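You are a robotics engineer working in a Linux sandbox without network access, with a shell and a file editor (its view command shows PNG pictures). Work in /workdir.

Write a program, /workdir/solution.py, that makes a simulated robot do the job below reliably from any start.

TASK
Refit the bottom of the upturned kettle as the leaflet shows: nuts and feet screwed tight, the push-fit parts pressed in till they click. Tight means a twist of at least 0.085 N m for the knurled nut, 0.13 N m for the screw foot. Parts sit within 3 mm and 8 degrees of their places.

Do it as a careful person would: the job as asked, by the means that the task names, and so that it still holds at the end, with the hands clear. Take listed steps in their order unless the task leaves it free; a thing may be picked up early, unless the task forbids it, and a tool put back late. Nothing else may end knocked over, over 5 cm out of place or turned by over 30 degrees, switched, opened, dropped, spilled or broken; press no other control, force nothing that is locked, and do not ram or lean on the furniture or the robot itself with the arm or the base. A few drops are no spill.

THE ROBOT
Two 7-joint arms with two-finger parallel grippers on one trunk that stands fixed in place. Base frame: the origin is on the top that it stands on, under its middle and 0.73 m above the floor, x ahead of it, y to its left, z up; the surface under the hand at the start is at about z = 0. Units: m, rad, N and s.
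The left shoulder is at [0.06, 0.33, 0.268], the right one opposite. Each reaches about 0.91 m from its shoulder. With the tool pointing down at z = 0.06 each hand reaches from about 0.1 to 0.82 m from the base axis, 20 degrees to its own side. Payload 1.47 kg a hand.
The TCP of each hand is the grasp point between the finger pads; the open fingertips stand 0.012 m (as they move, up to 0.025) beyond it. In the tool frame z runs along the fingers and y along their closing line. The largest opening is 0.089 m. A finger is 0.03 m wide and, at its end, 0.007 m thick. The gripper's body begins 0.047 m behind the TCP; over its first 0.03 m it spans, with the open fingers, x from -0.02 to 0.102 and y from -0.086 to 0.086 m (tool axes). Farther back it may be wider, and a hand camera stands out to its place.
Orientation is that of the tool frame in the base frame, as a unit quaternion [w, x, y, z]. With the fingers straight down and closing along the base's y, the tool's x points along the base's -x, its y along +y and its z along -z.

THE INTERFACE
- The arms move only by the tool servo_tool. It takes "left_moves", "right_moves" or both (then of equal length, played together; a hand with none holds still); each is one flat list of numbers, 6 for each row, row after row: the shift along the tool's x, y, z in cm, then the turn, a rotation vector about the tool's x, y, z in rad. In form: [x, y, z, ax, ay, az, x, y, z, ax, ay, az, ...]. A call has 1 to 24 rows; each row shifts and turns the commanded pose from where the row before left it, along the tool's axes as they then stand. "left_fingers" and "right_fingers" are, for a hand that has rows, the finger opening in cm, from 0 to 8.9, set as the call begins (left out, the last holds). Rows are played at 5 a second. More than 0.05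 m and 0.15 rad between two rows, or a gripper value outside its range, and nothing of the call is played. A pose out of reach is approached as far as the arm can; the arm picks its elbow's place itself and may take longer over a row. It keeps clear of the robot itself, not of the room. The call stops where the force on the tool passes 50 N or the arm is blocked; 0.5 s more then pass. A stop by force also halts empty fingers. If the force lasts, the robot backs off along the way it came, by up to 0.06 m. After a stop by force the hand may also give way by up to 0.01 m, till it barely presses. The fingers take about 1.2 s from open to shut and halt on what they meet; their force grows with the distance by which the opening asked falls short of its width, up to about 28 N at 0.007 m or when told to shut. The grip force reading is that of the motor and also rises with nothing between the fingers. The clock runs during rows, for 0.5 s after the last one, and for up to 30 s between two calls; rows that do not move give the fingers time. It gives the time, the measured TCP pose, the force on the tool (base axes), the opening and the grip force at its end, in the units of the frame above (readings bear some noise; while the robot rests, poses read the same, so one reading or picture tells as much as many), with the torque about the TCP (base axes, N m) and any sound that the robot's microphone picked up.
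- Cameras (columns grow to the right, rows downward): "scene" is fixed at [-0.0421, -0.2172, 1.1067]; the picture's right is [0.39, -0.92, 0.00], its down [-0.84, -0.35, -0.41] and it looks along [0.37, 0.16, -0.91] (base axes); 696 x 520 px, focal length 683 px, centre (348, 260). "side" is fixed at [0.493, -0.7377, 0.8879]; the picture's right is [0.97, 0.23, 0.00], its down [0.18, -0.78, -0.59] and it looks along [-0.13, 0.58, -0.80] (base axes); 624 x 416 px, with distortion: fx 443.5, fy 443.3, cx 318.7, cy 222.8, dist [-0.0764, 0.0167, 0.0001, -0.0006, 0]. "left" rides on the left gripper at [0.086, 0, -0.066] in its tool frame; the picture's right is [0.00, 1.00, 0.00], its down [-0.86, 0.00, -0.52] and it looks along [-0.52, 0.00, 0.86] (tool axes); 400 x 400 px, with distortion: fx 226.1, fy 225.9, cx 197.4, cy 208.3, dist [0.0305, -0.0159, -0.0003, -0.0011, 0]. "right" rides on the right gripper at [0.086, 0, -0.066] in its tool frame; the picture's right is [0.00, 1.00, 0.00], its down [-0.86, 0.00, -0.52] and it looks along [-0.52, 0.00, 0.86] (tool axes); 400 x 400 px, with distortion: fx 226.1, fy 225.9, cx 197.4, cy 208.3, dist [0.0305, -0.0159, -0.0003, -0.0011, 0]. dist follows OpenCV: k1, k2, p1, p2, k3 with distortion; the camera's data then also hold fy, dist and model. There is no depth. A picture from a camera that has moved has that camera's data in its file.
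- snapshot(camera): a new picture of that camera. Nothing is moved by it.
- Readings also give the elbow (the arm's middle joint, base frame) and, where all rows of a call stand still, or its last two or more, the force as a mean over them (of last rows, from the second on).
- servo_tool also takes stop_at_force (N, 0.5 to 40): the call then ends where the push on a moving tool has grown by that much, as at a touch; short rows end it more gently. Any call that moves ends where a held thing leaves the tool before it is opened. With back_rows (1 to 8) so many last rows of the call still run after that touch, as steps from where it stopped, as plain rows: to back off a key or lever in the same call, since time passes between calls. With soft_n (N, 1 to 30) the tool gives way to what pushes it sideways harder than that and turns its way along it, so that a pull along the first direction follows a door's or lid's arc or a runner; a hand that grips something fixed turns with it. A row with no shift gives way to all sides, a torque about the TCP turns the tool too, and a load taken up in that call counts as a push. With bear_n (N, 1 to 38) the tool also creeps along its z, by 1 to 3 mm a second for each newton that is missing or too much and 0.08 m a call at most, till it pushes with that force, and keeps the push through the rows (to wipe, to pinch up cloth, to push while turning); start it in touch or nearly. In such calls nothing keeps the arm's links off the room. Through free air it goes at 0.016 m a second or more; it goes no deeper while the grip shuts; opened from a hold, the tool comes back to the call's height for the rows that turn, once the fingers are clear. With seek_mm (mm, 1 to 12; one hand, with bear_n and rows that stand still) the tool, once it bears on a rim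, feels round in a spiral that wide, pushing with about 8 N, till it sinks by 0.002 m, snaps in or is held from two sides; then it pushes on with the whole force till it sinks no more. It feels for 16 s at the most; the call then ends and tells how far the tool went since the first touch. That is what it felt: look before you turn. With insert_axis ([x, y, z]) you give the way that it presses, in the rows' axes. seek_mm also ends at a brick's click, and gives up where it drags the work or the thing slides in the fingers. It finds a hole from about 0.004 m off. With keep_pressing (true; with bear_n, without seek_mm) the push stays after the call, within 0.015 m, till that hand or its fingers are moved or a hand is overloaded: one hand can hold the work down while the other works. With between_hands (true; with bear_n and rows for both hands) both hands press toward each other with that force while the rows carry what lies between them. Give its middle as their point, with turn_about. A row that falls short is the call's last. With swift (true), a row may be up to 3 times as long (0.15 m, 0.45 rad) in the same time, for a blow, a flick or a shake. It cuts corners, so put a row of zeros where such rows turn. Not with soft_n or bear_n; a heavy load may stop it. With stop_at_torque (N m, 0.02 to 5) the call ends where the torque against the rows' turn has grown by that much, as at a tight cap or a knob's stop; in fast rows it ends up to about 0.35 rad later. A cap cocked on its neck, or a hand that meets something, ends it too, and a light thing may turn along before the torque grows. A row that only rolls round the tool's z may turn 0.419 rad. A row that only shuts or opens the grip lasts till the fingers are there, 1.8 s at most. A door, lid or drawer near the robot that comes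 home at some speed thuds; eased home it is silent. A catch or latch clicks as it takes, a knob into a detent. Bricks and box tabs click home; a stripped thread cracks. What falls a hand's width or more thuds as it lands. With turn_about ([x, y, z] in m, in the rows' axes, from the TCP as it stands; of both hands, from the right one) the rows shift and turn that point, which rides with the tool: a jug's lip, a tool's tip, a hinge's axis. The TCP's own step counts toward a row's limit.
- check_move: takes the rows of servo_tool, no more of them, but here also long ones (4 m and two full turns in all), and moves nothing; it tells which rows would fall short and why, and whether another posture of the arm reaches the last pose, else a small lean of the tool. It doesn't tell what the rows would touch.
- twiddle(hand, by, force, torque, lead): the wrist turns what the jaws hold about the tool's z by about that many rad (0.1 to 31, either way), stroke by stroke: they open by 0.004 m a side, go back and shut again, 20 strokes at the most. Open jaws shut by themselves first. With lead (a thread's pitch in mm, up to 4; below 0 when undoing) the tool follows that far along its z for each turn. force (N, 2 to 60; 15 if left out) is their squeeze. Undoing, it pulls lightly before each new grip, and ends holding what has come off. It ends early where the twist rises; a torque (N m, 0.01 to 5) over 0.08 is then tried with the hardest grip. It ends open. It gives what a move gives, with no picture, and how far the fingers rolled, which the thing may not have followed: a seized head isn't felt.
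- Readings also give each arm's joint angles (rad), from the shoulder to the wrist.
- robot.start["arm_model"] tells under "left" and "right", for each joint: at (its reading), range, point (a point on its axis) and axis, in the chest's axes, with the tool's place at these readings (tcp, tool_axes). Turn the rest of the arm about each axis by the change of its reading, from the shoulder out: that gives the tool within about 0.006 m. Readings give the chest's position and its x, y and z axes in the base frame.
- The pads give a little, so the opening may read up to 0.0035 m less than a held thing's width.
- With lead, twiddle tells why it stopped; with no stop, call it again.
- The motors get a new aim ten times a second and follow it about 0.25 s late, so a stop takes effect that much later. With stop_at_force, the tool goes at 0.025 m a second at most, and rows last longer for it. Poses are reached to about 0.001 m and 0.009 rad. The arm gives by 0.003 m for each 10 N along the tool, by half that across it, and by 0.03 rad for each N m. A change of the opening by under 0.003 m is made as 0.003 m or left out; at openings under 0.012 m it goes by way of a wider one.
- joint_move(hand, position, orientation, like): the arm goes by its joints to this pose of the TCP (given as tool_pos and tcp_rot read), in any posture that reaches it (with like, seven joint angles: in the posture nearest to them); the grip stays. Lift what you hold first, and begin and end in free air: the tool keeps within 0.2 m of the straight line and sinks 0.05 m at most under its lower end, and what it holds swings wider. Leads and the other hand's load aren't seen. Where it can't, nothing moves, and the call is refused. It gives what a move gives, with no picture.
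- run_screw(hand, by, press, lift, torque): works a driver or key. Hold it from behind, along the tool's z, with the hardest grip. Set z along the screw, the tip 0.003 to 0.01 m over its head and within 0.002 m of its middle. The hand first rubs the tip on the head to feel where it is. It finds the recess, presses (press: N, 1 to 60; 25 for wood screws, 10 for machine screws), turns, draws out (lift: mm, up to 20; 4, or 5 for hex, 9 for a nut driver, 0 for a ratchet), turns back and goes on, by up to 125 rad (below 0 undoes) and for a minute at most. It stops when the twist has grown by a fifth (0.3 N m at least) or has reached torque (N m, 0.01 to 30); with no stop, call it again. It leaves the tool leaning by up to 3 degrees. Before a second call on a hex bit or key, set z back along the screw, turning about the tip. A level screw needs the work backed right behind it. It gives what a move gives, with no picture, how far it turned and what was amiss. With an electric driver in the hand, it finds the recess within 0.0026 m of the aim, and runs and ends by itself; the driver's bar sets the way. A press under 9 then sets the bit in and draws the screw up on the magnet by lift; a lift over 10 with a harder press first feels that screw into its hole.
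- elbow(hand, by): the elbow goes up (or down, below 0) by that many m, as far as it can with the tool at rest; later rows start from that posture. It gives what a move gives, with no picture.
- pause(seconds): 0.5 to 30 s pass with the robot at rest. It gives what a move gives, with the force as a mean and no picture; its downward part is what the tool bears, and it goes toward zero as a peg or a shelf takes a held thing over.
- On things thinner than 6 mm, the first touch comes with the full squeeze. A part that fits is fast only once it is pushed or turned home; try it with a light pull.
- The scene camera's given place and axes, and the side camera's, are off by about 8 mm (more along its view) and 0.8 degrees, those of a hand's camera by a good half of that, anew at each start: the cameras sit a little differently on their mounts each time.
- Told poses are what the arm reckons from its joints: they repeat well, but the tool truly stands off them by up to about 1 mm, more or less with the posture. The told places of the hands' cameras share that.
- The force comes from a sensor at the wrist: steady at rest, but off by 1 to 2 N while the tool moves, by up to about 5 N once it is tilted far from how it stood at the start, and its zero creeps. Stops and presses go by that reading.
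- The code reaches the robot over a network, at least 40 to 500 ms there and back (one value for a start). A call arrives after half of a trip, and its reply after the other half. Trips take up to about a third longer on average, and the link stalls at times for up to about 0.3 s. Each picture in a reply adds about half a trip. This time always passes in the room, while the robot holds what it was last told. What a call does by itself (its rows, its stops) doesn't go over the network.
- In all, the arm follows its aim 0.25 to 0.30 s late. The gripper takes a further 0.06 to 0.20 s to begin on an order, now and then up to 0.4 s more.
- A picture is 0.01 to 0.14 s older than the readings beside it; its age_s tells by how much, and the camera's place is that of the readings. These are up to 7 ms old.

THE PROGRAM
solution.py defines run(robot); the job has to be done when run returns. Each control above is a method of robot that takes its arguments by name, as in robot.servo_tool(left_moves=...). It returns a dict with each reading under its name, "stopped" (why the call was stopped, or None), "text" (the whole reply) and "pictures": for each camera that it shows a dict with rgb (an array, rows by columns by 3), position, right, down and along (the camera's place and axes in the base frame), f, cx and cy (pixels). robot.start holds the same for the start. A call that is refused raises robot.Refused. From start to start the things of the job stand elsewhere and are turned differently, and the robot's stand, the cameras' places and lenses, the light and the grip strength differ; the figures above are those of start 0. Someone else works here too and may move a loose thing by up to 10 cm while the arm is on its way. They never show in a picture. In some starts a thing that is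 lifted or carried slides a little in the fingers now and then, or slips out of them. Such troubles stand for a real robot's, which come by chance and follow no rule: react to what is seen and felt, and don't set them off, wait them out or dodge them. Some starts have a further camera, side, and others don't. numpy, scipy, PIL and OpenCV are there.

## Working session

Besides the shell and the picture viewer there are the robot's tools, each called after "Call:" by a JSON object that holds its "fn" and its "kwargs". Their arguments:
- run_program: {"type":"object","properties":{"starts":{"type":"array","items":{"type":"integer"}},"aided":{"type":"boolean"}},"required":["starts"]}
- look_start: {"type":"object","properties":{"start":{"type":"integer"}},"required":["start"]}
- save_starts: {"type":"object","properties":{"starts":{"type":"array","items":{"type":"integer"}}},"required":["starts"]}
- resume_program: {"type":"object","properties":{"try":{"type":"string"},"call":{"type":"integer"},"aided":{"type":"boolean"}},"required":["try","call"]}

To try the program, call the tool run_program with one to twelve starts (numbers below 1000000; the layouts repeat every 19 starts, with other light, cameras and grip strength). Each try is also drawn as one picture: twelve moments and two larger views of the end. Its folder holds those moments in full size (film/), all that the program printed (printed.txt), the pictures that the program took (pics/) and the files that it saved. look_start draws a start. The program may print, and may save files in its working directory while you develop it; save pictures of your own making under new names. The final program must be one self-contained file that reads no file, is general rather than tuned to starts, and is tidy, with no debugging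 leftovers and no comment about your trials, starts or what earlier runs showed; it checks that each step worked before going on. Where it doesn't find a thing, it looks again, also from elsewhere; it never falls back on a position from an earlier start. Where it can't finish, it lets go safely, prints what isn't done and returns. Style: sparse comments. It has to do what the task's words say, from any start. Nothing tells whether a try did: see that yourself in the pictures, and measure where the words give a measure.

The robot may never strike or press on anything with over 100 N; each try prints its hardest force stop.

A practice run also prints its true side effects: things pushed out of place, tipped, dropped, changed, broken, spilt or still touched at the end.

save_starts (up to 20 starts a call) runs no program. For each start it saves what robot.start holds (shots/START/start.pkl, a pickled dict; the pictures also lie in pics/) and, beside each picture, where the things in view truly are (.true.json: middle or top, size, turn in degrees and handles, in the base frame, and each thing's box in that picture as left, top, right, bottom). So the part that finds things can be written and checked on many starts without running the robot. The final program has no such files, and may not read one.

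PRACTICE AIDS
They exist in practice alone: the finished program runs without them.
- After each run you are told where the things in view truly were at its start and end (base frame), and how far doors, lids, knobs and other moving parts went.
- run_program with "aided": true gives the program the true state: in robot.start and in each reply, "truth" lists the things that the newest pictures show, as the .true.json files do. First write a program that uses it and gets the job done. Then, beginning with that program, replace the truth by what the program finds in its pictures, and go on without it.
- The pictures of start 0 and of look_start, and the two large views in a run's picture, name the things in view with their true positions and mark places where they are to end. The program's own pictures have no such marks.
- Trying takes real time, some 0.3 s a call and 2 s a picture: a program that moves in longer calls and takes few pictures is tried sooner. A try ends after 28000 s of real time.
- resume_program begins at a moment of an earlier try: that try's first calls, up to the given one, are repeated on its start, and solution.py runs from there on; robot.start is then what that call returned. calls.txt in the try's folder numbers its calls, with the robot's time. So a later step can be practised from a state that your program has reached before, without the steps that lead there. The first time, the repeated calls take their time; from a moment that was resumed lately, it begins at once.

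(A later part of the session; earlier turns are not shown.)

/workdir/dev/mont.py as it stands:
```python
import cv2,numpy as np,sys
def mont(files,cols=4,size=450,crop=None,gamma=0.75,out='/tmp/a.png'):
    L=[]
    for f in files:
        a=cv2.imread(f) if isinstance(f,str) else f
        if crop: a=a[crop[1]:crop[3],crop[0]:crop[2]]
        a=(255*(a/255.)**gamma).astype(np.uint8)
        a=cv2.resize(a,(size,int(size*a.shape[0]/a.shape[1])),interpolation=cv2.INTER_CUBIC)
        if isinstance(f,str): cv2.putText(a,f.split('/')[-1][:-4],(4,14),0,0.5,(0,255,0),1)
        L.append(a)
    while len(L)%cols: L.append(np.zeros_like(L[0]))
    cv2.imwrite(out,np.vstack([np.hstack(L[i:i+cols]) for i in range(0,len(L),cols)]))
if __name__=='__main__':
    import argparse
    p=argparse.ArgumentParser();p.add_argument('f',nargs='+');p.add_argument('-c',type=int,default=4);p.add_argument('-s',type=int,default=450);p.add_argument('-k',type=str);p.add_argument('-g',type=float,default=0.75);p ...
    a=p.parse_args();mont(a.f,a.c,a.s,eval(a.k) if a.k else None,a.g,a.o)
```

```bash
cd /workdir; cat dev/src/d_parts.py dev/src/e_see.py
```

```text
# ---------------------------------------------------------------- the things of the job

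def ring_of_posts(d, z0, z1, cut=0):
    return [disc(d, z0, z1, 61 * np.cos(a), 61 * np.sin(a), cut) for a in np.radians([60, 180, 300])]


KETTLE_TOP = 0.1547
LEAFLET_LEAN = spin(y=29 * DEG)
LEAFLET = shape(slab(0.6, 430, 0, 305))

# The kettle's frame lies in the middle of its plate, x towards the handle.
KETTLE = shape(
    disc(143.5, -12, -1.7), disc(132, -1.7, 0),
    slab(15.4, 11.6, 0, 5, -30, 15, 3), slab(11, 7, 0, 5.1, -30, 15, 1, cut=1),
    slab(15.4, 11.6, 0, 5, -30, -15, 3), slab(11, 7, 0, 5.1, -30, -15, 1, cut=1),
    slab(21.2, 15.6, 0, 6, 56, 0, 3), slab(17.5, 11.2, 0, 6.1, 56, 0, 1, cut=1),
    disc(13.5, 0, 6, 31, 21), disc(9.2, 0, 6.1, 31, 21, cut=1), disc(21.8, 0, 2.8), disc(18.5, 0, 2.9, cut=1),
    disc(5.2, 0, 12.7, 31, -21), disc(4, 0, 23.5, 0, 35), disc(4, 0, 23.5, 0, -35),
    *ring_of_posts(10, 0, 31.5), *ring_of_posts(4.8, 31.5, 43.2))
HEATER = shape(*[disc(8, 0, 6.5, 48 * np.cos(a), 48 * np.sin(a)) for a in np.radians(np.arange(22, 340, 7))])
KETTLE_BULK = shape(disc(144, -155, -12), slab(48, 24, -140, 0, x=88),
                    slab(208, 172, -155, -143, x=17), slab(45, 70, -155, -75, x=95))
KETTLE_HULL = np.vstack([KETTLE_BULK, shape(disc(147, -12, 2), *ring_of_posts(10, 0, 44))])
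HOLDER = shape(slab(160, 40, 0, 9.5, r=1),
               slab(17.4, 13.4, 9.5, 16, -53, 0, 3), slab(13, 9, 9.5, 16.1, -53, 0, 1, cut=1),
               slab(17.4, 13.4, 9.5, 16, 2, 0, 3), slab(13, 9, 9.5, 16.1, 2, 0, 1, cut=1),
               disc(15.2, 9.5, 16, 57), disc(11, 9.5, 16.1, 57, cut=1))
LINK = shape(slab(10, 6, 0, 8, r=1), slab(14, 12, 8, 23, r=1))
BODIES = {
    "ceramic spacer": shape(disc(12, 0, 14), disc(4.6, -1, 15, cut=1)),
    "thermal cut-out": shape(disc(17, 0, 3), disc(17.6, 3, 13)),
    "blue link": LINK, "red link": LINK,
    "steam pipe": shape(disc(12, 0, 26), disc(7, -1, 27, cut=1)),
    "pilot light": shape(disc(8, 0, 8), disc(12, 8, 22)),
    "kettle control": shape(slab(28, 86, 0, 3.7, r=7.3), disc(21.8, 3.7, 29), disc(4.6, -1, 4, 0, 35, cut=1), disc(4.6, -1, 4, 0, -35, cut=1)),
    "knurled nut": shape(disc(14, 0, 10.6), disc(4.7, -1, 12, cut=1)),
    "coupler seal": shape(disc(31, 0, 10.7), disc(22, -1, 12, cut=1)),
    "switch arm": shape(slab(51, 10, 10, 19, -10.5), slab(21, 10, 0, 19, 25.5), slab(16, 9, 0, 10, -8), slab(6, 6, 19, 25, 26)),
    "bottom cover": shape(disc(146.6, 0, 35), slab(40, 20, 35, 35.1, -12, 38), disc(35.6, 35, 44), disc(24, 20, 45, cut=1), disc(10, 30, 36, 33, -28, cut=1), *ring_of_posts(5.6, 30, 36, cut=1)),
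    "screw foot": shape(disc(18.6, 0, 12), disc(16.8, 12, 14.6)),
    "switch paddle": shape(disc(20, 0, 8), slab(19.6, 19.6, 8, 11.7, r=1.5)),
    "vent cap": shape(disc(9, 0, 5), disc(16, 5, 13.5)),
}


# ---------------------------------------------------------------- matching shapes to pictures

def hand_solids(arm):
    gap, tip = arm.opening / 2 / MM, fingertip(arm.opening) / MM
    prisms = []
    for s in (-1, 1):
        prisms += [slab(31, 7.5, tip - 14, tip, 0, s * (gap + 3.8)), slab(32, 15, tip - 42, tip - 11, 0, s * (gap + 7.6)),
                   slab(36, 34, -50, tip - 32, 0, s * (gap + 19)), slab(40, 50, -75, -25, 0, s * (gap + 25))]
    return [(arm.pose, shape(*prisms, slab(76, 100, -60, -47)))]


class View:
    """A picture with its camera; lens corrects the told place of the camera."""

    def __init__(self, picture, lens=np.eye(4), screens=()):
        self.told = at(*picture["position"])
        self.told[:3, :3] = Rotation.from_matrix(np.array([picture["right"], picture["down"], picture["along"]]).T).as_matrix()
        self.pose = self.told @ lens
        self.focus = np.array([picture["f"], picture.get("fy", picture["f"])])
        self.centre = np.array([picture["cx"], picture["cy"]])
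        self.dist = np.array(picture.get("dist", np.zeros(5)), float)
        self.screens = list(screens)
        self.rgb = picture["rgb"].astype(np.float32)
        self.limits = np.array(self.rgb.shape[1::-1])
        self.soft = cv2.GaussianBlur(np.sqrt(self.rgb + 12) * 20, (0, 0), 0.7)
        self.slopes = np.dstack([cv2.Sobel(self.soft, cv2.CV_32F, 1 - k, k, scale=1 / 8) for k in (0, 1)])

    def pixels(self, local):
        z = np.maximum(local[..., 2], 1e-3)
        x, y = local[..., 0] / z, local[..., 1] / z
        k1, k2, p1, p2, k3 = self.dist
        r = np.minimum(x * x + y * y, 2.0)
        g = 1 + r * (k1 + r * (k2 + r * k3))
        return np.stack([x * g + 2 * p1 * x * y + p2 * (r + 2 * x * x), y * g + p1 * (r + 2 * y * y) + 2 * p2 * x * y], -1) * self.focus + self.centre

    def project(self, points):
        return self.pixels(carry(inv(self.pose), points))

    def holds(self, pixels, border=4):
        return ((pixels > border) & (pixels < self.limits - 1 - border)).all(-1)

    def rays(self, pixels):
        K = np.array([[self.focus[0], 0, self.centre[0]], [0, self.focus[1], self.centre[1]], [0, 0, 1]])
        flat = cv2.undistortPoints(np.array(pixels, float).reshape(-1, 1, 2), K, self.dist)[:, 0]
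        rays = np.c_[flat, np.ones(len(flat))] @ self.pose[:3, :3].T
        return rays / size(rays)[:, None]

    def on_level(self, pixels, z):
        rays = self.rays(pixels)
        return self.pose[:3, 3] + rays * (z - self.pose[2, 3]) / np.minimum(rays[:, 2:], -0.05)

    def shadow(self, solids, margin=0):
        """The pixels that solids cover."""
        mask = np.zeros(self.rgb.shape[:2], np.uint8)
        for pose, body in solids:
            back = inv(self.pose) @ pose
            for prism in body[body[:, 7] == 0]:
                rim = outline(prism, max(prism[2:4]) / 4)[0]
                local = carry(back, np.vstack([np.c_[rim, np.full(len(rim), z)] for z in np.linspace(*prism[5:7], 4)]))
                local = local[local[:, 2] > 0.3 * size(local)]
                if len(local) > 2:
                    cv2.fillConvexPoly(mask, cv2.convexHull(np.int32(16 * self.pixels(local))), 1, shift=4)
        return cv2.dilate(mask, np.ones((2 * margin + 1,) * 2, np.uint8)) > 0

    def sees(self, points, solids=()):
        eye = self.pose[:3, 3]
        seen = self.holds(self.project(points))
        for pose, body in [*self.screens, *solids]:
            back = inv(pose)
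            seen[seen] = ~blocked(body, carry(back, points[seen]), carry(back, eye))
        return seen


def blocked(body, points, eye):
    """Whether a shape stands between points and the eye."""
    way = eye - points
    way /= size(way)[:, None]
    low, high = bounds(body)
    with np.errstate(divide="ignore", invalid="ignore"):
        a, b = (low - points) / way, (high - points) / way
    t, end = np.maximum(np.minimum(a, b).max(1), 0.7 * MM), np.maximum(a, b).min(1)
    hit = np.zeros(len(points), bool)
    for _ in range(40):
        live = np.flatnonzero((t < end) & ~hit)
        if not len(live):
            break
        d = depth(body, points[live] + way[live] * t[live, None])
        hit[live] = d < -0.05 * MM
        t[live] += np.maximum(d, 0.7 * MM)
    return hit


def sample(image, pixels, how=cv2.INTER_LINEAR):
    flat = pixels.reshape(-1, 2).astype(np.float32)
    count = len(flat)
    grid = np.resize(flat, (count // 1000 + 1, min(count + 1, 1000), 2)) if count else np.zeros((1, 1, 2), np.float32)
    out = cv2.remap(image, grid, None, how, borderMode=cv2.BORDER_REPLICATE)
    return out.reshape((-1,) + image.shape[2:])[:count].reshape(pixels.shape[:-1] + image.shape[2:])


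def outline(prism, spacing):
    x, y, hx, hy, r = prism[:5]
    points, normals = [], []
    for i, corner in enumerate(np.array([(1, 1), (-1, 1), (-1, -1), (1, -1)]) * (hx - r, hy - r)):
        count = max(int(round(r * np.pi / 2 / spacing)), 3 if hx == hy == r else 0)
        angle = (i + (np.arange(count) + 0.5) / max(count, 1)) * np.pi / 2
        out = np.c_[np.cos(angle), np.sin(angle)]
        side = np.round([np.cos((i + 1) * np.pi / 2), np.sin((i + 1) * np.pi / 2)])
        run = corner * (2 * np.abs(side) - 2)
        count = int(np.ceil(size(run) / spacing))
        points += [corner + out * r, corner + side * r + run * ((np.arange(count) + 0.5) / max(count, 1))[:, None]]
        normals += [out, np.tile(side, (count, 1))]
    return np.vstack(points) + (x, y), np.vstack(normals)


def edges(body, eye, spacing):
    """Points and directions of the rims and flanks of a shape that show from the eye."""
    points, along = [], []
    for prism in body:
        x, y, hx, hy, r, z0, z1, cut = prism
        step = spacing * (1 + min(hx, hy) / 0.04)
        rim, out = outline(prism, step)
        for z in {z0, z1, *([h for h in body[body[:, 7] == 0, 5:7].ravel() if z0 < h < z1] if cut else [])}:
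            points.append(np.c_[rim, np.full(len(rim), z)])
            along.append(np.c_[-out[:, 1], out[:, 0], np.zeros(len(rim))])
        corners = np.array([(x + a * (hx - r), y + b * (hy - r)) for a in (-1, 1) for b in (-1, 1)]) - eye[:2]
        if cut or size(corners).min() <= r:
            continue
        middle = np.arctan2(y - eye[1], x - eye[0])
        angle, half = wrap(np.arctan2(corners[:, 1], corners[:, 0]) - middle), np.arcsin(r / size(corners))
        heights = np.arange(z0 + step / 2, z1, step)
        for s in (-1, 1):
            j = np.argmax(s * angle + half)
            a = middle + angle[j] + s * half[j]
            flank = eye[:2] + size(corners[j]) * np.cos(half[j]) * np.array([np.cos(a), np.sin(a)])
            points.append(np.c_[np.tile(flank, (len(heights), 1)), heights])
            along.append(np.tile(UP, (len(heights), 1)))
    points, along = np.vstack(points), np.vstack(along)
    keep = np.abs(depth(body, points)) < 0.06 * MM
    keep[keep] = ~blocked(body, points[keep], eye)
    return points[keep], along[keep]


def shown_edges(view, body, pose, others=()):
    eye = carry(inv(pose), view.pose[:3, 3])
    points, along = edges(body, eye, 2.2 * size(eye) / view.focus[0])
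    seen = view.sees(carry(pose, points), others)
    return points[seen], along[seen]


def across(view, pose, points, along):
    """Pixels of edge points and the directions across the edges there."""
    pixels = view.project(carry(pose, points))
    run = view.project(carry(pose, points + along * 1e-4)) - pixels
    return pixels, run[..., ::-1] * (1, -1) / (size(run)[..., None] + 1e-9)


def edge_scores(view, poses, points, along):
    """How well the edges of a shape show in the picture, from 0 to 1, for each pose."""
    if not len(points):
        return np.zeros(len(poses))
    pixels, normals = across(view, poses, points, along)
    slopes = np.stack([sample(view.slopes[..., k:k + 3], pixels) for k in (0, 3)], -1)
    strong = size((slopes * normals[..., None, :]).sum(-1))
    wrong = size((slopes * normals[..., None, ::-1] * (1, -1)).sum(-1))
    net = np.maximum(strong - wrong, 0) * view.holds(pixels)
    return (net / (net + 8)).mean(-1)


def nearest_edges(view, pixels, normals, reach):
    steps = np.arange(-reach - 1, reach + 1.01, 0.5)
    line = pixels[:, None] + normals[:, None] * steps[:, None]
    side = normals[:, None, ::-1] * (1, -1)
    profile = sum(sample(view.soft, line + k * side, cv2.INTER_CUBIC) for k in (-1, 0, 1)) / 3
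    slope, steps = size(profile[:, 2:] - profile[:, :-2]), steps[1:-1]
    peaks = slope[:, 1:-1] * ((slope[:, 1:-1] >= slope[:, 2:]) & (slope[:, 1:-1] >= slope[:, :-2]))
    i, j = np.arange(len(pixels)), (peaks * np.exp(-1.4 * (steps[1:-1] / reach) ** 2)).argmax(1) + 1
    a, b, c = slope[i, j - 1], slope[i, j], slope[i, j + 1]
    offset = steps[j] + 0.25 * np.clip((a - c) / np.minimum(a - 2 * b + c, -1e-6), -1, 1)
    return offset, np.clip((peaks[i, j - 1] - 2.5) / 18, 0, 1)


def nudged(pose, step):
    """Shifts a pose and turns it about its own origin, both along the base's axes."""
    out = spin(*step[3:]) @ pose
    out[:3, 3] = pose[:3, 3] + step[:3]
    return out


FLAT = np.array([(1, 0, 0, 0, 0, 0), (0, 1, 0, 0, 0, 0), (0, 0, 0, 0, 0, 1)], float)


def refine(views, body, pose, freedom=FLAT, others=(), reaches=(3, 2, 1.5, 1.5), lens=None):
    """Fits a pose to the edges in pictures. Returns it, the share of edges that agree, and the lens if one is fitted too."""
    scale = np.where(size(freedom[:, :3]) > 0.5, 1e-4, 1e-4 / size(np.subtract(*bounds(body))) * 2)
    agree = 0.0
    for count, reach in enumerate(reaches):
        if count % 2 == 0:
            shown = [shown_edges(view, body, pose, others) for view in views]
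        rows, errors, weights = [], [], []
        for view, (points, along) in zip(views, shown):
            pixels, normals = across(view, pose, points, along)
            offset, weight = nearest_edges(view, pixels, normals, reach)
            tried = [inv(view.pose) @ nudged(pose, step) for step in freedom * scale[:, None]]
            if lens is not None:
                tried += [inv(view.pose @ frame(step[:3], step[3:])) @ pose for step in LENS_STEPS]
            rows.append(((view.pixels(carry(np.array(tried), points)) - pixels) * normals).sum(-1).T)
            errors.append(offset)
            weights.append(weight)
        J, error, weight = np.vstack(rows), np.concatenate(errors), np.concatenate(weights)
        if len(error) < 8:
            return pose, 0.0, lens
        step = np.zeros(J.shape[1])
        for width in (reach / 2, reach / 3, 0.5, 0.4):
            left = error - J @ step
            w = weight / (1 + (left / width) ** 2)
            step = np.linalg.solve(J.T @ (J * w[:, None]) + 2e-3 * np.eye(len(step)), J.T @ (w * error))
        agree = np.mean((np.abs(error - J @ step) < 0.8) * np.minimum(3 * weight, 1))
        pose = nudged(pose, (step[:len(scale)] * scale) @ freedom)
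        if lens is not None:
            change = step[len(scale):] @ LENS_STEPS
            lens = lens @ frame(change[:3], change[3:])
            for view in views:
                view.pose = view.told @ lens
    return pose, agree, lens


LENS_STEPS = np.diag([1e-4] * 3 + [5e-4] * 3)


def stepped(pose, steps):
    poses = np.tile(pose, (len(steps), 1, 1))
    poses[:, :3, :3] = Rotation.from_rotvec(steps[:, 3:]).as_matrix() @ pose[:3, :3]
    poses[:, :3, 3] += steps[:, :3]
    return poses


def search(views, body, pose, steps, others=(), every=1):
    """The best of the poses that lie these steps away."""
    poses = stepped(pose, steps)
    scores = sum(edge_scores(view, poses, *(a[::every] for a in shown_edges(view, body, pose, others))) for view in views)
    return poses[scores.argmax()]


def grid(freedom, *spans):
    """All steps of (extent, spacing) along each freedom."""
    ranges = [np.arange(-round(extent / step), round(extent / step) + 1) * step for extent, step in spans]
    return np.array(list(itertools.product(*ranges))) @ freedom[:len(spans)]
```

```bash
cd /workdir; cat dev/src/f_find.py dev/src/h_scene.py; cat dev/lab.py dev/x_keep.py dev/x13.py
```

```text
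# ---------------------------------------------------------------- finding the big things

CELL = 2.5 * MM


def level_cells(middle, reach, width, z=0.0):
    """A field of points on a level; rows run along the middle's x, columns along its y."""
    x, y = np.meshgrid(np.arange(-reach, reach, CELL), np.arange(-width, width, CELL), indexing="ij")
    return carry(middle, np.dstack([x, y, np.full_like(x, z)]))


def grain(view, cells, knee):
    """The edges that a picture shows on a level, as complex numbers with the angle of the slope doubled."""
    pixels = view.project(cells)
    plan = cv2.GaussianBlur(sample(view.soft, pixels), (0, 0), 1)
    slope = np.gradient(plan, axis=0) + 1j * np.gradient(plan, axis=1)
    doubled = (slope ** 2).sum(-1)
    return doubled / (np.abs(doubled) + knee ** 2) * view.holds(pixels)


def spot_kettle(view):
    """The kettle's pose from one picture, and how well it fits."""
    cells = level_cells(at(0.45), 0.5, 0.5, KETTLE_TOP)
    field = grain(view, cells, 6.0)
    x, y = np.mgrid[-32:33, -32:33] * CELL
    ring = np.exp(2j * np.arctan2(y, x)) * (np.abs(np.hypot(x, y) - 0.07) < 0.005)
    votes = cv2.filter2D(field.real.copy(), -1, ring.real.copy()) + cv2.filter2D(field.imag.copy(), -1, ring.imag.copy())
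    pose = at(*cells.reshape(-1, 3)[votes.argmax()])
    pose = search([view], KETTLE[:2], pose, grid(loose_freedom(view, pose), (0.006, 0.0015), (0.006, 0.0015), (0.02, 0.005)))
    steps = grid(FLAT[::-1], (0.14, 0.04), (0.003, 0.003), (0.003, 0.003))
    turned = [search([view], KETTLE[2:], pose @ at(yaw=yaw), steps) for yaw in np.arange(20) * 18 * DEG]
    turned.sort(key=lambda T: -edge_scores(view, T[None], *shown_edges(view, KETTLE[2:], T))[0])
    return max((match_kettle(view, T, 0.006) for T in turned[:3]), key=lambda fit: fit[1])


def loose_freedom(view, pose):
    """How a thing may seem shifted to a camera whose place is not known well."""
    towards = view.pose[:3, 3] - pose[:3, 3]
    return np.vstack([FLAT[:2], np.r_[towards / size(towards), 0, 0, 0], FLAT[2]])


def match_kettle(view, pose, span):
    free = loose_freedom(view, pose)
    pose = search([view], KETTLE, pose, grid(free, (span, 0.002), (span, 0.002), (span / 2, 0.007)), every=3)
    pose = search([view], KETTLE, pose, grid(free, (0.002, 0.001), (0.002, 0.001), (0.008, 0.004), (0.025, 0.025)))
    return refine([view], KETTLE, pose, free)[:2]


def fit_lens(views, fits):
    """The camera's true place on the hand, and the kettle's pose, from the kettle as each picture alone shows it."""
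    points = np.array([(x, y, z) for x in (-0.05, 0.05) for y in (-0.05, 0.05) for z in (0, 0.02)])
    shown = [view.project(carry(fit, points)) for view, fit in zip(views, fits)]

    def unpack(v):
        return frame(v[:3], v[3:6]), at(v[6], v[7], KETTLE_TOP, v[8])

    def errors(v):
        lens, kettle = unpack(v)
        off = [view.pixels(carry(inv(view.told @ lens) @ kettle, points)) - pixels for view, pixels in zip(views, shown)]
        return np.r_[np.ravel(off), v[:6] / 0.01]

    lens, kettle = unpack(optimize.least_squares(errors, np.r_[np.zeros(6), fits[0][:2, 3], heading(fits[0])], loss="soft_l1").x)
    for view in views:
        view.pose = view.told @ lens
    return refine(views, KETTLE, kettle, reaches=(2.5, 2, 1.5, 1.5), lens=lens)


def spot_leaflet(views, masks):
    """The pose of the leaflet's lower edge: its face covers most of what is less blue than the table."""
    maps = []
    for view, clear in zip(views, masks):
        warmth = np.log(cv2.GaussianBlur(view.rgb, (0, 0), 1.5) + 6) @ np.float32([0.15, 0.85, -1])
        maps.append(np.float32(np.clip((warmth - np.percentile(warmth[:240], 35)) / 0.05 - 1.6, -1, 1) * clear))
    pose = at(0.55)
    for count, spans in (9, [(0.3, 0.03), (0.5, 0.03), (1.3, 0.1)]), (24, [(0.035, 0.007), (0.035, 0.007), (0.1, 0.025)]):
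        shares = (np.arange(count) + 0.5) / count
        face = np.array([(0, 0.43 * (y - 0.5), 0.305 * z) for y in shares for z in shares])
        poses, scores = stepped(pose, grid(FLAT, *spans)), 0
        for view, warm in zip(views, maps):
            seen = inv(view.pose) @ poses @ LEAFLET_LEAN
            local = carry(seen, face)
            pixels = view.pixels(local)
            area = np.abs((seen[:, :3, 0] * seen[:, :3, 3]).sum(1, keepdims=True)) / np.maximum(local[..., 2], 0.25) ** 3
            scores = scores + (sample(warm, pixels) * view.holds(pixels) * area).sum(1)
        pose = poses[scores.argmax()]
    pose = search(views, LEAFLET, pose @ LEAFLET_LEAN, grid(FLAT, (0.015, 0.003), (0.036, 0.004), (0.12, 0.015)))
    return pose @ inv(LEAFLET_LEAN)


def spot_walls(views, masks, leaflet):
    """The feet of the walls behind and beside the leaflet, x pointing into them."""
    walls = []
    for middle, width in (at(0.3), 0.7), (at(-0.25, 0.4, yaw=np.pi / 2), 0.4), (at(-0.25, -0.4, yaw=-np.pi / 2), 0.4):
        cells = level_cells(leaflet @ middle, 0.16, width)
        fields = np.zeros((2,) + cells.shape[:2], np.float32)
        for view, mask in zip(views, masks):
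            pixels = view.project(cells)
            clear = sample(np.float32(mask), pixels) * view.holds(pixels)
            fields += [clear * grain(view, cells, 2.5).real, clear]
        found = []
        for yaw in np.arange(-4, 4.1, 0.5) * DEG:
            shear = np.float32([[1, 0, 0], [yaw, 1, -yaw * cells.shape[1] / 2]])
            line, count = (ndimage.uniform_filter1d(cv2.warpAffine(a, shear, a.shape[::-1]).sum(1), 5) for a in fields)
            line = line / (count + 60)
            row = np.argmax(line > 0.8 * line.max())
            found.append((line.max(), leaflet @ middle @ at(row * CELL - 0.16, yaw=yaw)))
        walls.append(max(found, key=lambda wall: wall[0]))
    print("WALLS", [(round(float(s), 2), w[:2, 3].round(3), round(heading(w) / DEG, 1)) for s, w in walls])  # DEV
    return [pose for strength, pose in walls if strength > 0.3]


# ---------------------------------------------------------------- knowing the workplace

EYE_AXIS = np.array([-0.5176, 0.0, 0.8556])
ROUND = np.arange(24) * 15 * DEG
LOW_THINGS = (at(), shape(slab(4000, 4000, -100, 34)))


def eye_pose(target, distance, yaw, tilt):
    """The tool pose from which the hand's camera looks at a target; at a tilt of 31 degrees it looks straight down."""
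    T = at(*target, yaw) @ spin(y=tilt) @ DOWN
    return moved(T, -T[:3, :3] @ (EYE_AXIS * distance + CAMERA))


class Scene(Body):
    """What is known of the room, the kettle and the parts, and the looking that keeps it up to date."""

    def __init__(self, robot):
        super().__init__(robot)
        self.kettle = None
        self.leaflet = None
        self.walls = []
        self.loose = []
        self.fitted = {}
        x, y = np.mgrid[0:0.8:0.02, -0.56:0.57:0.02]
        self.cells = np.c_[x.ravel(), y.ravel(), 0 * x.ravel()]
        self.seen = np.zeros(len(self.cells), bool)

    def solids(self):
        return self.room + [(self.kettle, KETTLE_HULL), LOW_THINGS]

    def arm_solids(self):
        out = []
        for arm in self.arms:
            centres = arm.link_centres(arm.chain(arm.q[None]))[0] / MM
            out.append((at(), shape(*[disc(2 * r, z - r, z + r, x, y) for (x, y, z), r in zip(centres, LINKS[:, 4])], disc(150, 0, 20, *arm.base[:2] / MM))))
        return out

    def view(self, arm, picture):
        view = View(picture, arm.lens, hand_solids(arm))
        view.arm, view.tool = arm, arm.pose
        view.robot = self.arm_solids() + [(self.other(arm).pose, shape(slab(150, 180, -160, 25, 35)))]
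        arm.last_view = view
        return view

    def look(self, arm):
        self.call("pause", seconds=0.5)
        reply = self.robot.snapshot(camera=arm.name)
        keep(self, arm, reply)  # DEV
        return self.view(arm, reply["pictures"][arm.name])

    def go(self, arm, goal, posture=None):
        self.park(self.other(arm))
        self.travel(arm, goal, posture)

    def map_room(self, views, margin):
        masks = [~view.shadow(view.screens + view.robot + [(self.kettle, KETTLE_BULK)], int(4 + margin / MM)) for view in views]
        self.leaflet = spot_leaflet(views[:4], masks[:4])
        face = self.leaflet @ LEAFLET_LEAN
        self.walls = spot_walls(views, [mask & ~view.shadow([(face, LEAFLET)], 6) for view, mask in zip(views, masks)], self.leaflet)
        extra = margin / MM
        self.room = CAMERA_STAND + [
            (face, shape(slab(60, 436 + 2 * extra, 0, 308 + extra, 27 - extra))), (self.leaflet, shape(slab(140, 436, 0, 130, 140))),
            *[(wall, shape(slab(1000, 4000, 0, 2000, 485 - extra))) for wall in self.walls]]
        self.plan_parking()

    def get_bearings(self):
        """Finds the kettle and the room from where the hands stand, then learns where the cameras sit."""
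        views = [self.view(arm, self.robot.start["pictures"][arm.name]) for arm in self.arms]
        for arm in self.arms:
            q = np.r_[arm.q[:6], wrap(arm.q[6] + 80 * DEG)]
            q[6] = np.clip(q[6], arm.low[6] + 0.1, arm.high[6] - 0.1)
            self.swing(arm, q, arm.pose @ inv(arm.tool(arm.q[None])[0]) @ arm.tool(q[None])[0])
            views.append(self.look(arm))
        fits = []
        for view in views[1], views[0], views[3], views[2]:
            fits.append(spot_kettle(view))
            if fits[-1][1] > 0.6:
                break
        pose, agree = max(fits, key=lambda fit: fit[1])
        if agree < 0.3:
            raise Trouble("the kettle is not to be seen")
        self.kettle = at(*pose[:2, 3], KETTLE_TOP, heading(pose))
        self.map_room(views, 0.018)
        for arm in self.arms:
            views += self.calibrate(arm)
        for view in views:
            view.pose = view.told @ view.arm.lens
        self.map_room(views, 0.0)
        return views

    def calibrate(self, arm):
        views, fits, yaws = [], [], []
        for distance, tilt in [(0.19, 0), (0.17, 31), (0.19, 0), (0.24, 15), (0.18, 20), (0.2, 0), (0.2, 31), (0.22, 10)]:
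            goals = [eye_pose(self.kettle[:3, 3], distance, yaw, tilt * DEG) for yaw in ROUND[::2]]
            Q, costs = self.postures(arm, goals)
            for yaw in yaws:
                costs += 2 * np.maximum(np.cos(ROUND[::2] - yaw) + 0.3, 0) ** 2
            costs[self.gaps(arm, Q)[1] < 0.018] = np.inf
            best = costs.argmin()
            if not np.isfinite(costs[best]):
                continue
            self.go(arm, goals[best], Q[best])
            view = self.look(arm)
            fit, agree = match_kettle(view, self.kettle, 0.028)
            print("CAL", arm.name, round(ROUND[::2][best] / DEG), (fit[:3, 3] / MM).round(1), round(heading(fit) / DEG, 1), round(agree, 2))  # DEV
            if agree > 0.45:
                views.append(view)
                fits.append(fit)
                yaws.append(ROUND[::2][best])
            if len(views) >= 4:
                kettle, agree, lens = fit_lens(views, fits)
                print("LENS", arm.name, (lens[:3, 3] / MM).round(2), (turn_of(lens) / DEG).round(2), (kettle[:3, 3] / MM).round(2), round(heading(kettle) / DEG, 2), round(agree, 2))  # DEV
                if agree > 0.5:
                    self.kettle, arm.lens = kettle, lens
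                    return views
        raise Trouble("the %s camera does not show the kettle well" % arm.name)

    def table_mask(self, view):
        """The pixels in which nothing hides the table."""
        hidden = view.shadow(view.screens + view.robot, 5) | view.shadow(self.room[:2] + [(self.kettle, KETTLE_HULL), (self.leaflet @ LEAFLET_LEAN, LEAFLET)], 3)
        rows, columns = np.indices(hidden.shape)
        points = view.on_level(np.dstack([columns, rows]), 0).reshape(hidden.shape + (3,))
        for wall in self.walls:
            hidden |= carry(inv(wall), points)[..., 0] > -0.004
        return ~hidden & (size(points - view.pose[:3, 3]) < 0.62)

    def well_seen(self, view, points):
        way = view.pose[:3, 3] - points
        return view.holds(view.project(points), 14) & (size(way) < 0.43) & (way[:, 2] > 0.66 * size(way))

    def scan(self, view):
        clear = cv2.erode(np.float32(self.table_mask(view)), np.ones((7, 7)))
        self.seen |= self.well_seen(view, self.cells) & (sample(clear, view.project(self.cells)) > 0.5)

    def survey(self, enough, distance=0.3):
        """Looks at the table piece by piece, the largest unseen piece first."""
        solids = self.room + [(self.kettle, KETTLE_BULK)]
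        wanted = np.minimum(*[size(self.cells - arm.base) for arm in self.arms]) < 0.72
        wanted &= clearance(solids, (self.cells + 0.005 * UP)[:, None], 0.0) > 0.008
        wanted &= np.minimum(*[size(self.cells - arm.base) for arm in self.arms]) > 0.085
        plans = []
        for arm in self.arms:
            targets = self.cells[wanted][self.random.choice(wanted.sum(), 110)]
            goals = [eye_pose(target, distance, self.random.uniform(0, 2 * np.pi), self.random.choice([10, 31]) * DEG) for target in targets]
            Q, costs = self.postures(arm, goals)
            costs[self.gaps(arm, Q)[1] < 0.025] = np.inf
            for goal, q, cost in zip(goals, Q, costs):
                if cost < 3:
                    view = copy.copy(arm.last_view)
                    view.pose = goal @ inv(view.tool) @ view.pose
                    view.screens = [(goal, view.screens[0][1])]
                    shown = wanted & self.well_seen(view, self.cells)
                    shown[shown] = view.sees(self.cells[shown] + 0.003 * UP, self.room[:3] + [(self.kettle, KETTLE_HULL)])
                    plans.append((arm, goal, q, cost, shown))
        last = None
        while plans and not enough():
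            gains = [(shown & ~self.seen).sum() * (1 if arm is last else 0.6) / (1 + 0.3 * cost) for arm, _, _, cost, shown in plans]
            last, goal, q, _, shown = plans.pop(int(np.argmax(gains)))
            print("SURVEY", last.name, (shown & ~self.seen).sum(), "left", (wanted & ~self.seen).sum(), len(plans))  # DEV
            if (shown & ~self.seen).sum() < 12:
                break
            try:
                self.go(last, goal, q)
            except Trouble:
                continue
            self.scan(self.look(last))
import os;os.environ.setdefault('OMP_NUM_THREADS','1');os.environ.setdefault('OPENBLAS_NUM_THREADS','1')
import glob,pickle,time,sys,json
for _f in sorted(glob.glob('/workdir/dev/src/*.py')): exec(compile(open(_f).read(),_f,'exec'))
sys.path.insert(0,'/workdir/dev')
from mont import mont
def load(f): return pickle.load(open(f,'rb'))
CAL0=dict(zip(('left','right'),load('/workdir/dev/cal0.pkl')))
class Snap: pass
def state(p):
    st=p['state'];h=min(('left','right'),key=lambda h:size(np.array(st[h+'_tool_pos'])-p['position']));a=Snap();w,x,y,z=st[h+'_tcp_rot']
    a.name=h;a.pose=at(*st[h+'_tool_pos']);a.pose[:3,:3]=Rotation.from_quat([x,y,z,w]).as_matrix();a.opening=min(st[h+'_gripper_width'],.0889);return a
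def view0(f,cal=CAL0):
    p=load(f);a=state(p);v=View(p,cal[a.name],hand_solids(a));v.arm=a;return v
def draw(v,items,zoom=3,crop=None,centre=None):
    im=cv2.resize(np.uint8(v.rgb[:,:,::-1]),None,fx=zoom,fy=zoom,interpolation=cv2.INTER_CUBIC);allp=[]
    for k,(pose,body) in enumerate(items):
        uv=v.project(carry(pose,shown_edges(v,body,pose,[o for j,o in enumerate(items) if j!=k])[0]));allp.append(uv)
        for u in uv: cv2.circle(im,tuple(int(a*16) for a in (u+.5)*zoom-.5),13,[(0,255,0),(0,255,255),(255,0,255)][k%3],-1,cv2.LINE_AA,4)
    if crop:
        if centre is None: centre=(allp[0].min(0)+allp[0].max(0))/2 if len(allp[0]) else (200,200)
        c=np.clip(centre,crop/2,400-crop/2).astype(int)-crop//2; im=im[c[1]*zoom:(c[1]+crop)*zoom,c[0]*zoom:(c[0]+crop)*zoom]
    return im
KET=at(0.40485,-0.12038,0.1547,-np.pi/2)
def show(T): return f'{(T[:3,3]*1000).round(2)} yaw {heading(T)/DEG:.2f}'
STARTS=list(range(19))+[19,22,27,1008,5003]
def sviews(i):
    s=load(f'/workdir/shots/{i}/start.pkl');out=[]
    for h in('left','right'):
        p=dict(s['pictures'][h]);p['state']=s;a=state(p);v=View(p,screens=hand_solids(a));v.arm=a;out.append(v)
    return out
def rview(run,n,lens=None):
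    p=load(f'/workdir/runs/{run}/v{n:03d}.pkl');h=p['hand'];st=p['state']
    class R: pass
    r=R();r.start=dict(st);r.start['arm_model']=ARM_MODEL(run)
    b=Scene(r);arm=b.arms[h=='right'];arm.lens=p['lens'] if lens is None else lens[h]
    v=b.view(arm,p);v.truth=p['truth'];v.body=b;return v
def ARM_MODEL(run):
    return load('/workdir/shots/0/start.pkl')['arm_model']


import pickle, time
T0 = time.time()
def keep(b, arm, reply, tag=''):
    b.n = getattr(b, 'n', 0) + 1
    d = dict(reply['pictures'][arm.name]); d['state'] = {k: v for k, v in b.reply.items() if k not in ('pictures', 'text', 'truth')}
    d['truth'] = reply.get('truth'); d['hand'] = arm.name; d['lens'] = arm.lens
    pickle.dump(d, open('v%03d.pkl' % b.n, 'wb'))
    print('  [v%03d %s sim %.0f real %.0f cpu %.0f]' % (b.n, arm.name, b.reply['time_s'], time.time() - T0, time.process_time()))
def run(robot):
    b = Scene(robot); seen = []
    k0 = keep
    def keep2(b, arm, reply):
        k0(b, arm, reply)
        for t in reply.get('truth') or []:
            if not any(size(np.subtract(t['centre'], s['centre'])) < .004 for s in seen): seen.append(t)
    globals()['keep'] = keep2
    for view in b.get_bearings(): b.scan(view)
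    b.survey(lambda: False)
    print('THINGS', len(seen)); first = b.n + 1; close = []
    for t in sorted(list(seen), key=lambda t: -t['centre'][1]):
        best = []
        for arm in b.arms:
            goals = [at(*t['centre'][:2], 0, y) @ spin(y=tilt) @ at(z=.06 + .025) @ DOWN for tilt in (0, 30 * DEG, -30 * DEG) for y in ROUND[::2]]
            Q, c = b.postures(arm, goals, .03); c[b.gaps(arm, Q, .03)[1] < .012] = np.inf; c[12:] += 3; c += b.random.uniform(0, .5, len(c))
            best.append((c.min() - .8 * (arm is getattr(b, 'lastarm', None)), arm, goals[c.argmin()], Q[c.argmin()]))
        c, arm, G, q = min(best, key=lambda o: o[0])
        if not np.isfinite(c): print('NO HOVER', t); continue
        try:
            if arm.opening > .04: b.fingers(arm, .03)
            b.go(arm, G, q); b.look(arm); b.lastarm = arm; close.append((b.n, t))
        except Trouble as e: print('TROUBLE', t['name'], e)
    pickle.dump(dict(kettle=b.kettle, leaflet=b.leaflet, walls=b.walls, room=b.room, lens={a.name: a.lens for a in b.arms}, start={k: v for k, v in robot.start.items()}, things=seen, close=close), open('scene.pkl', 'wb'))
```

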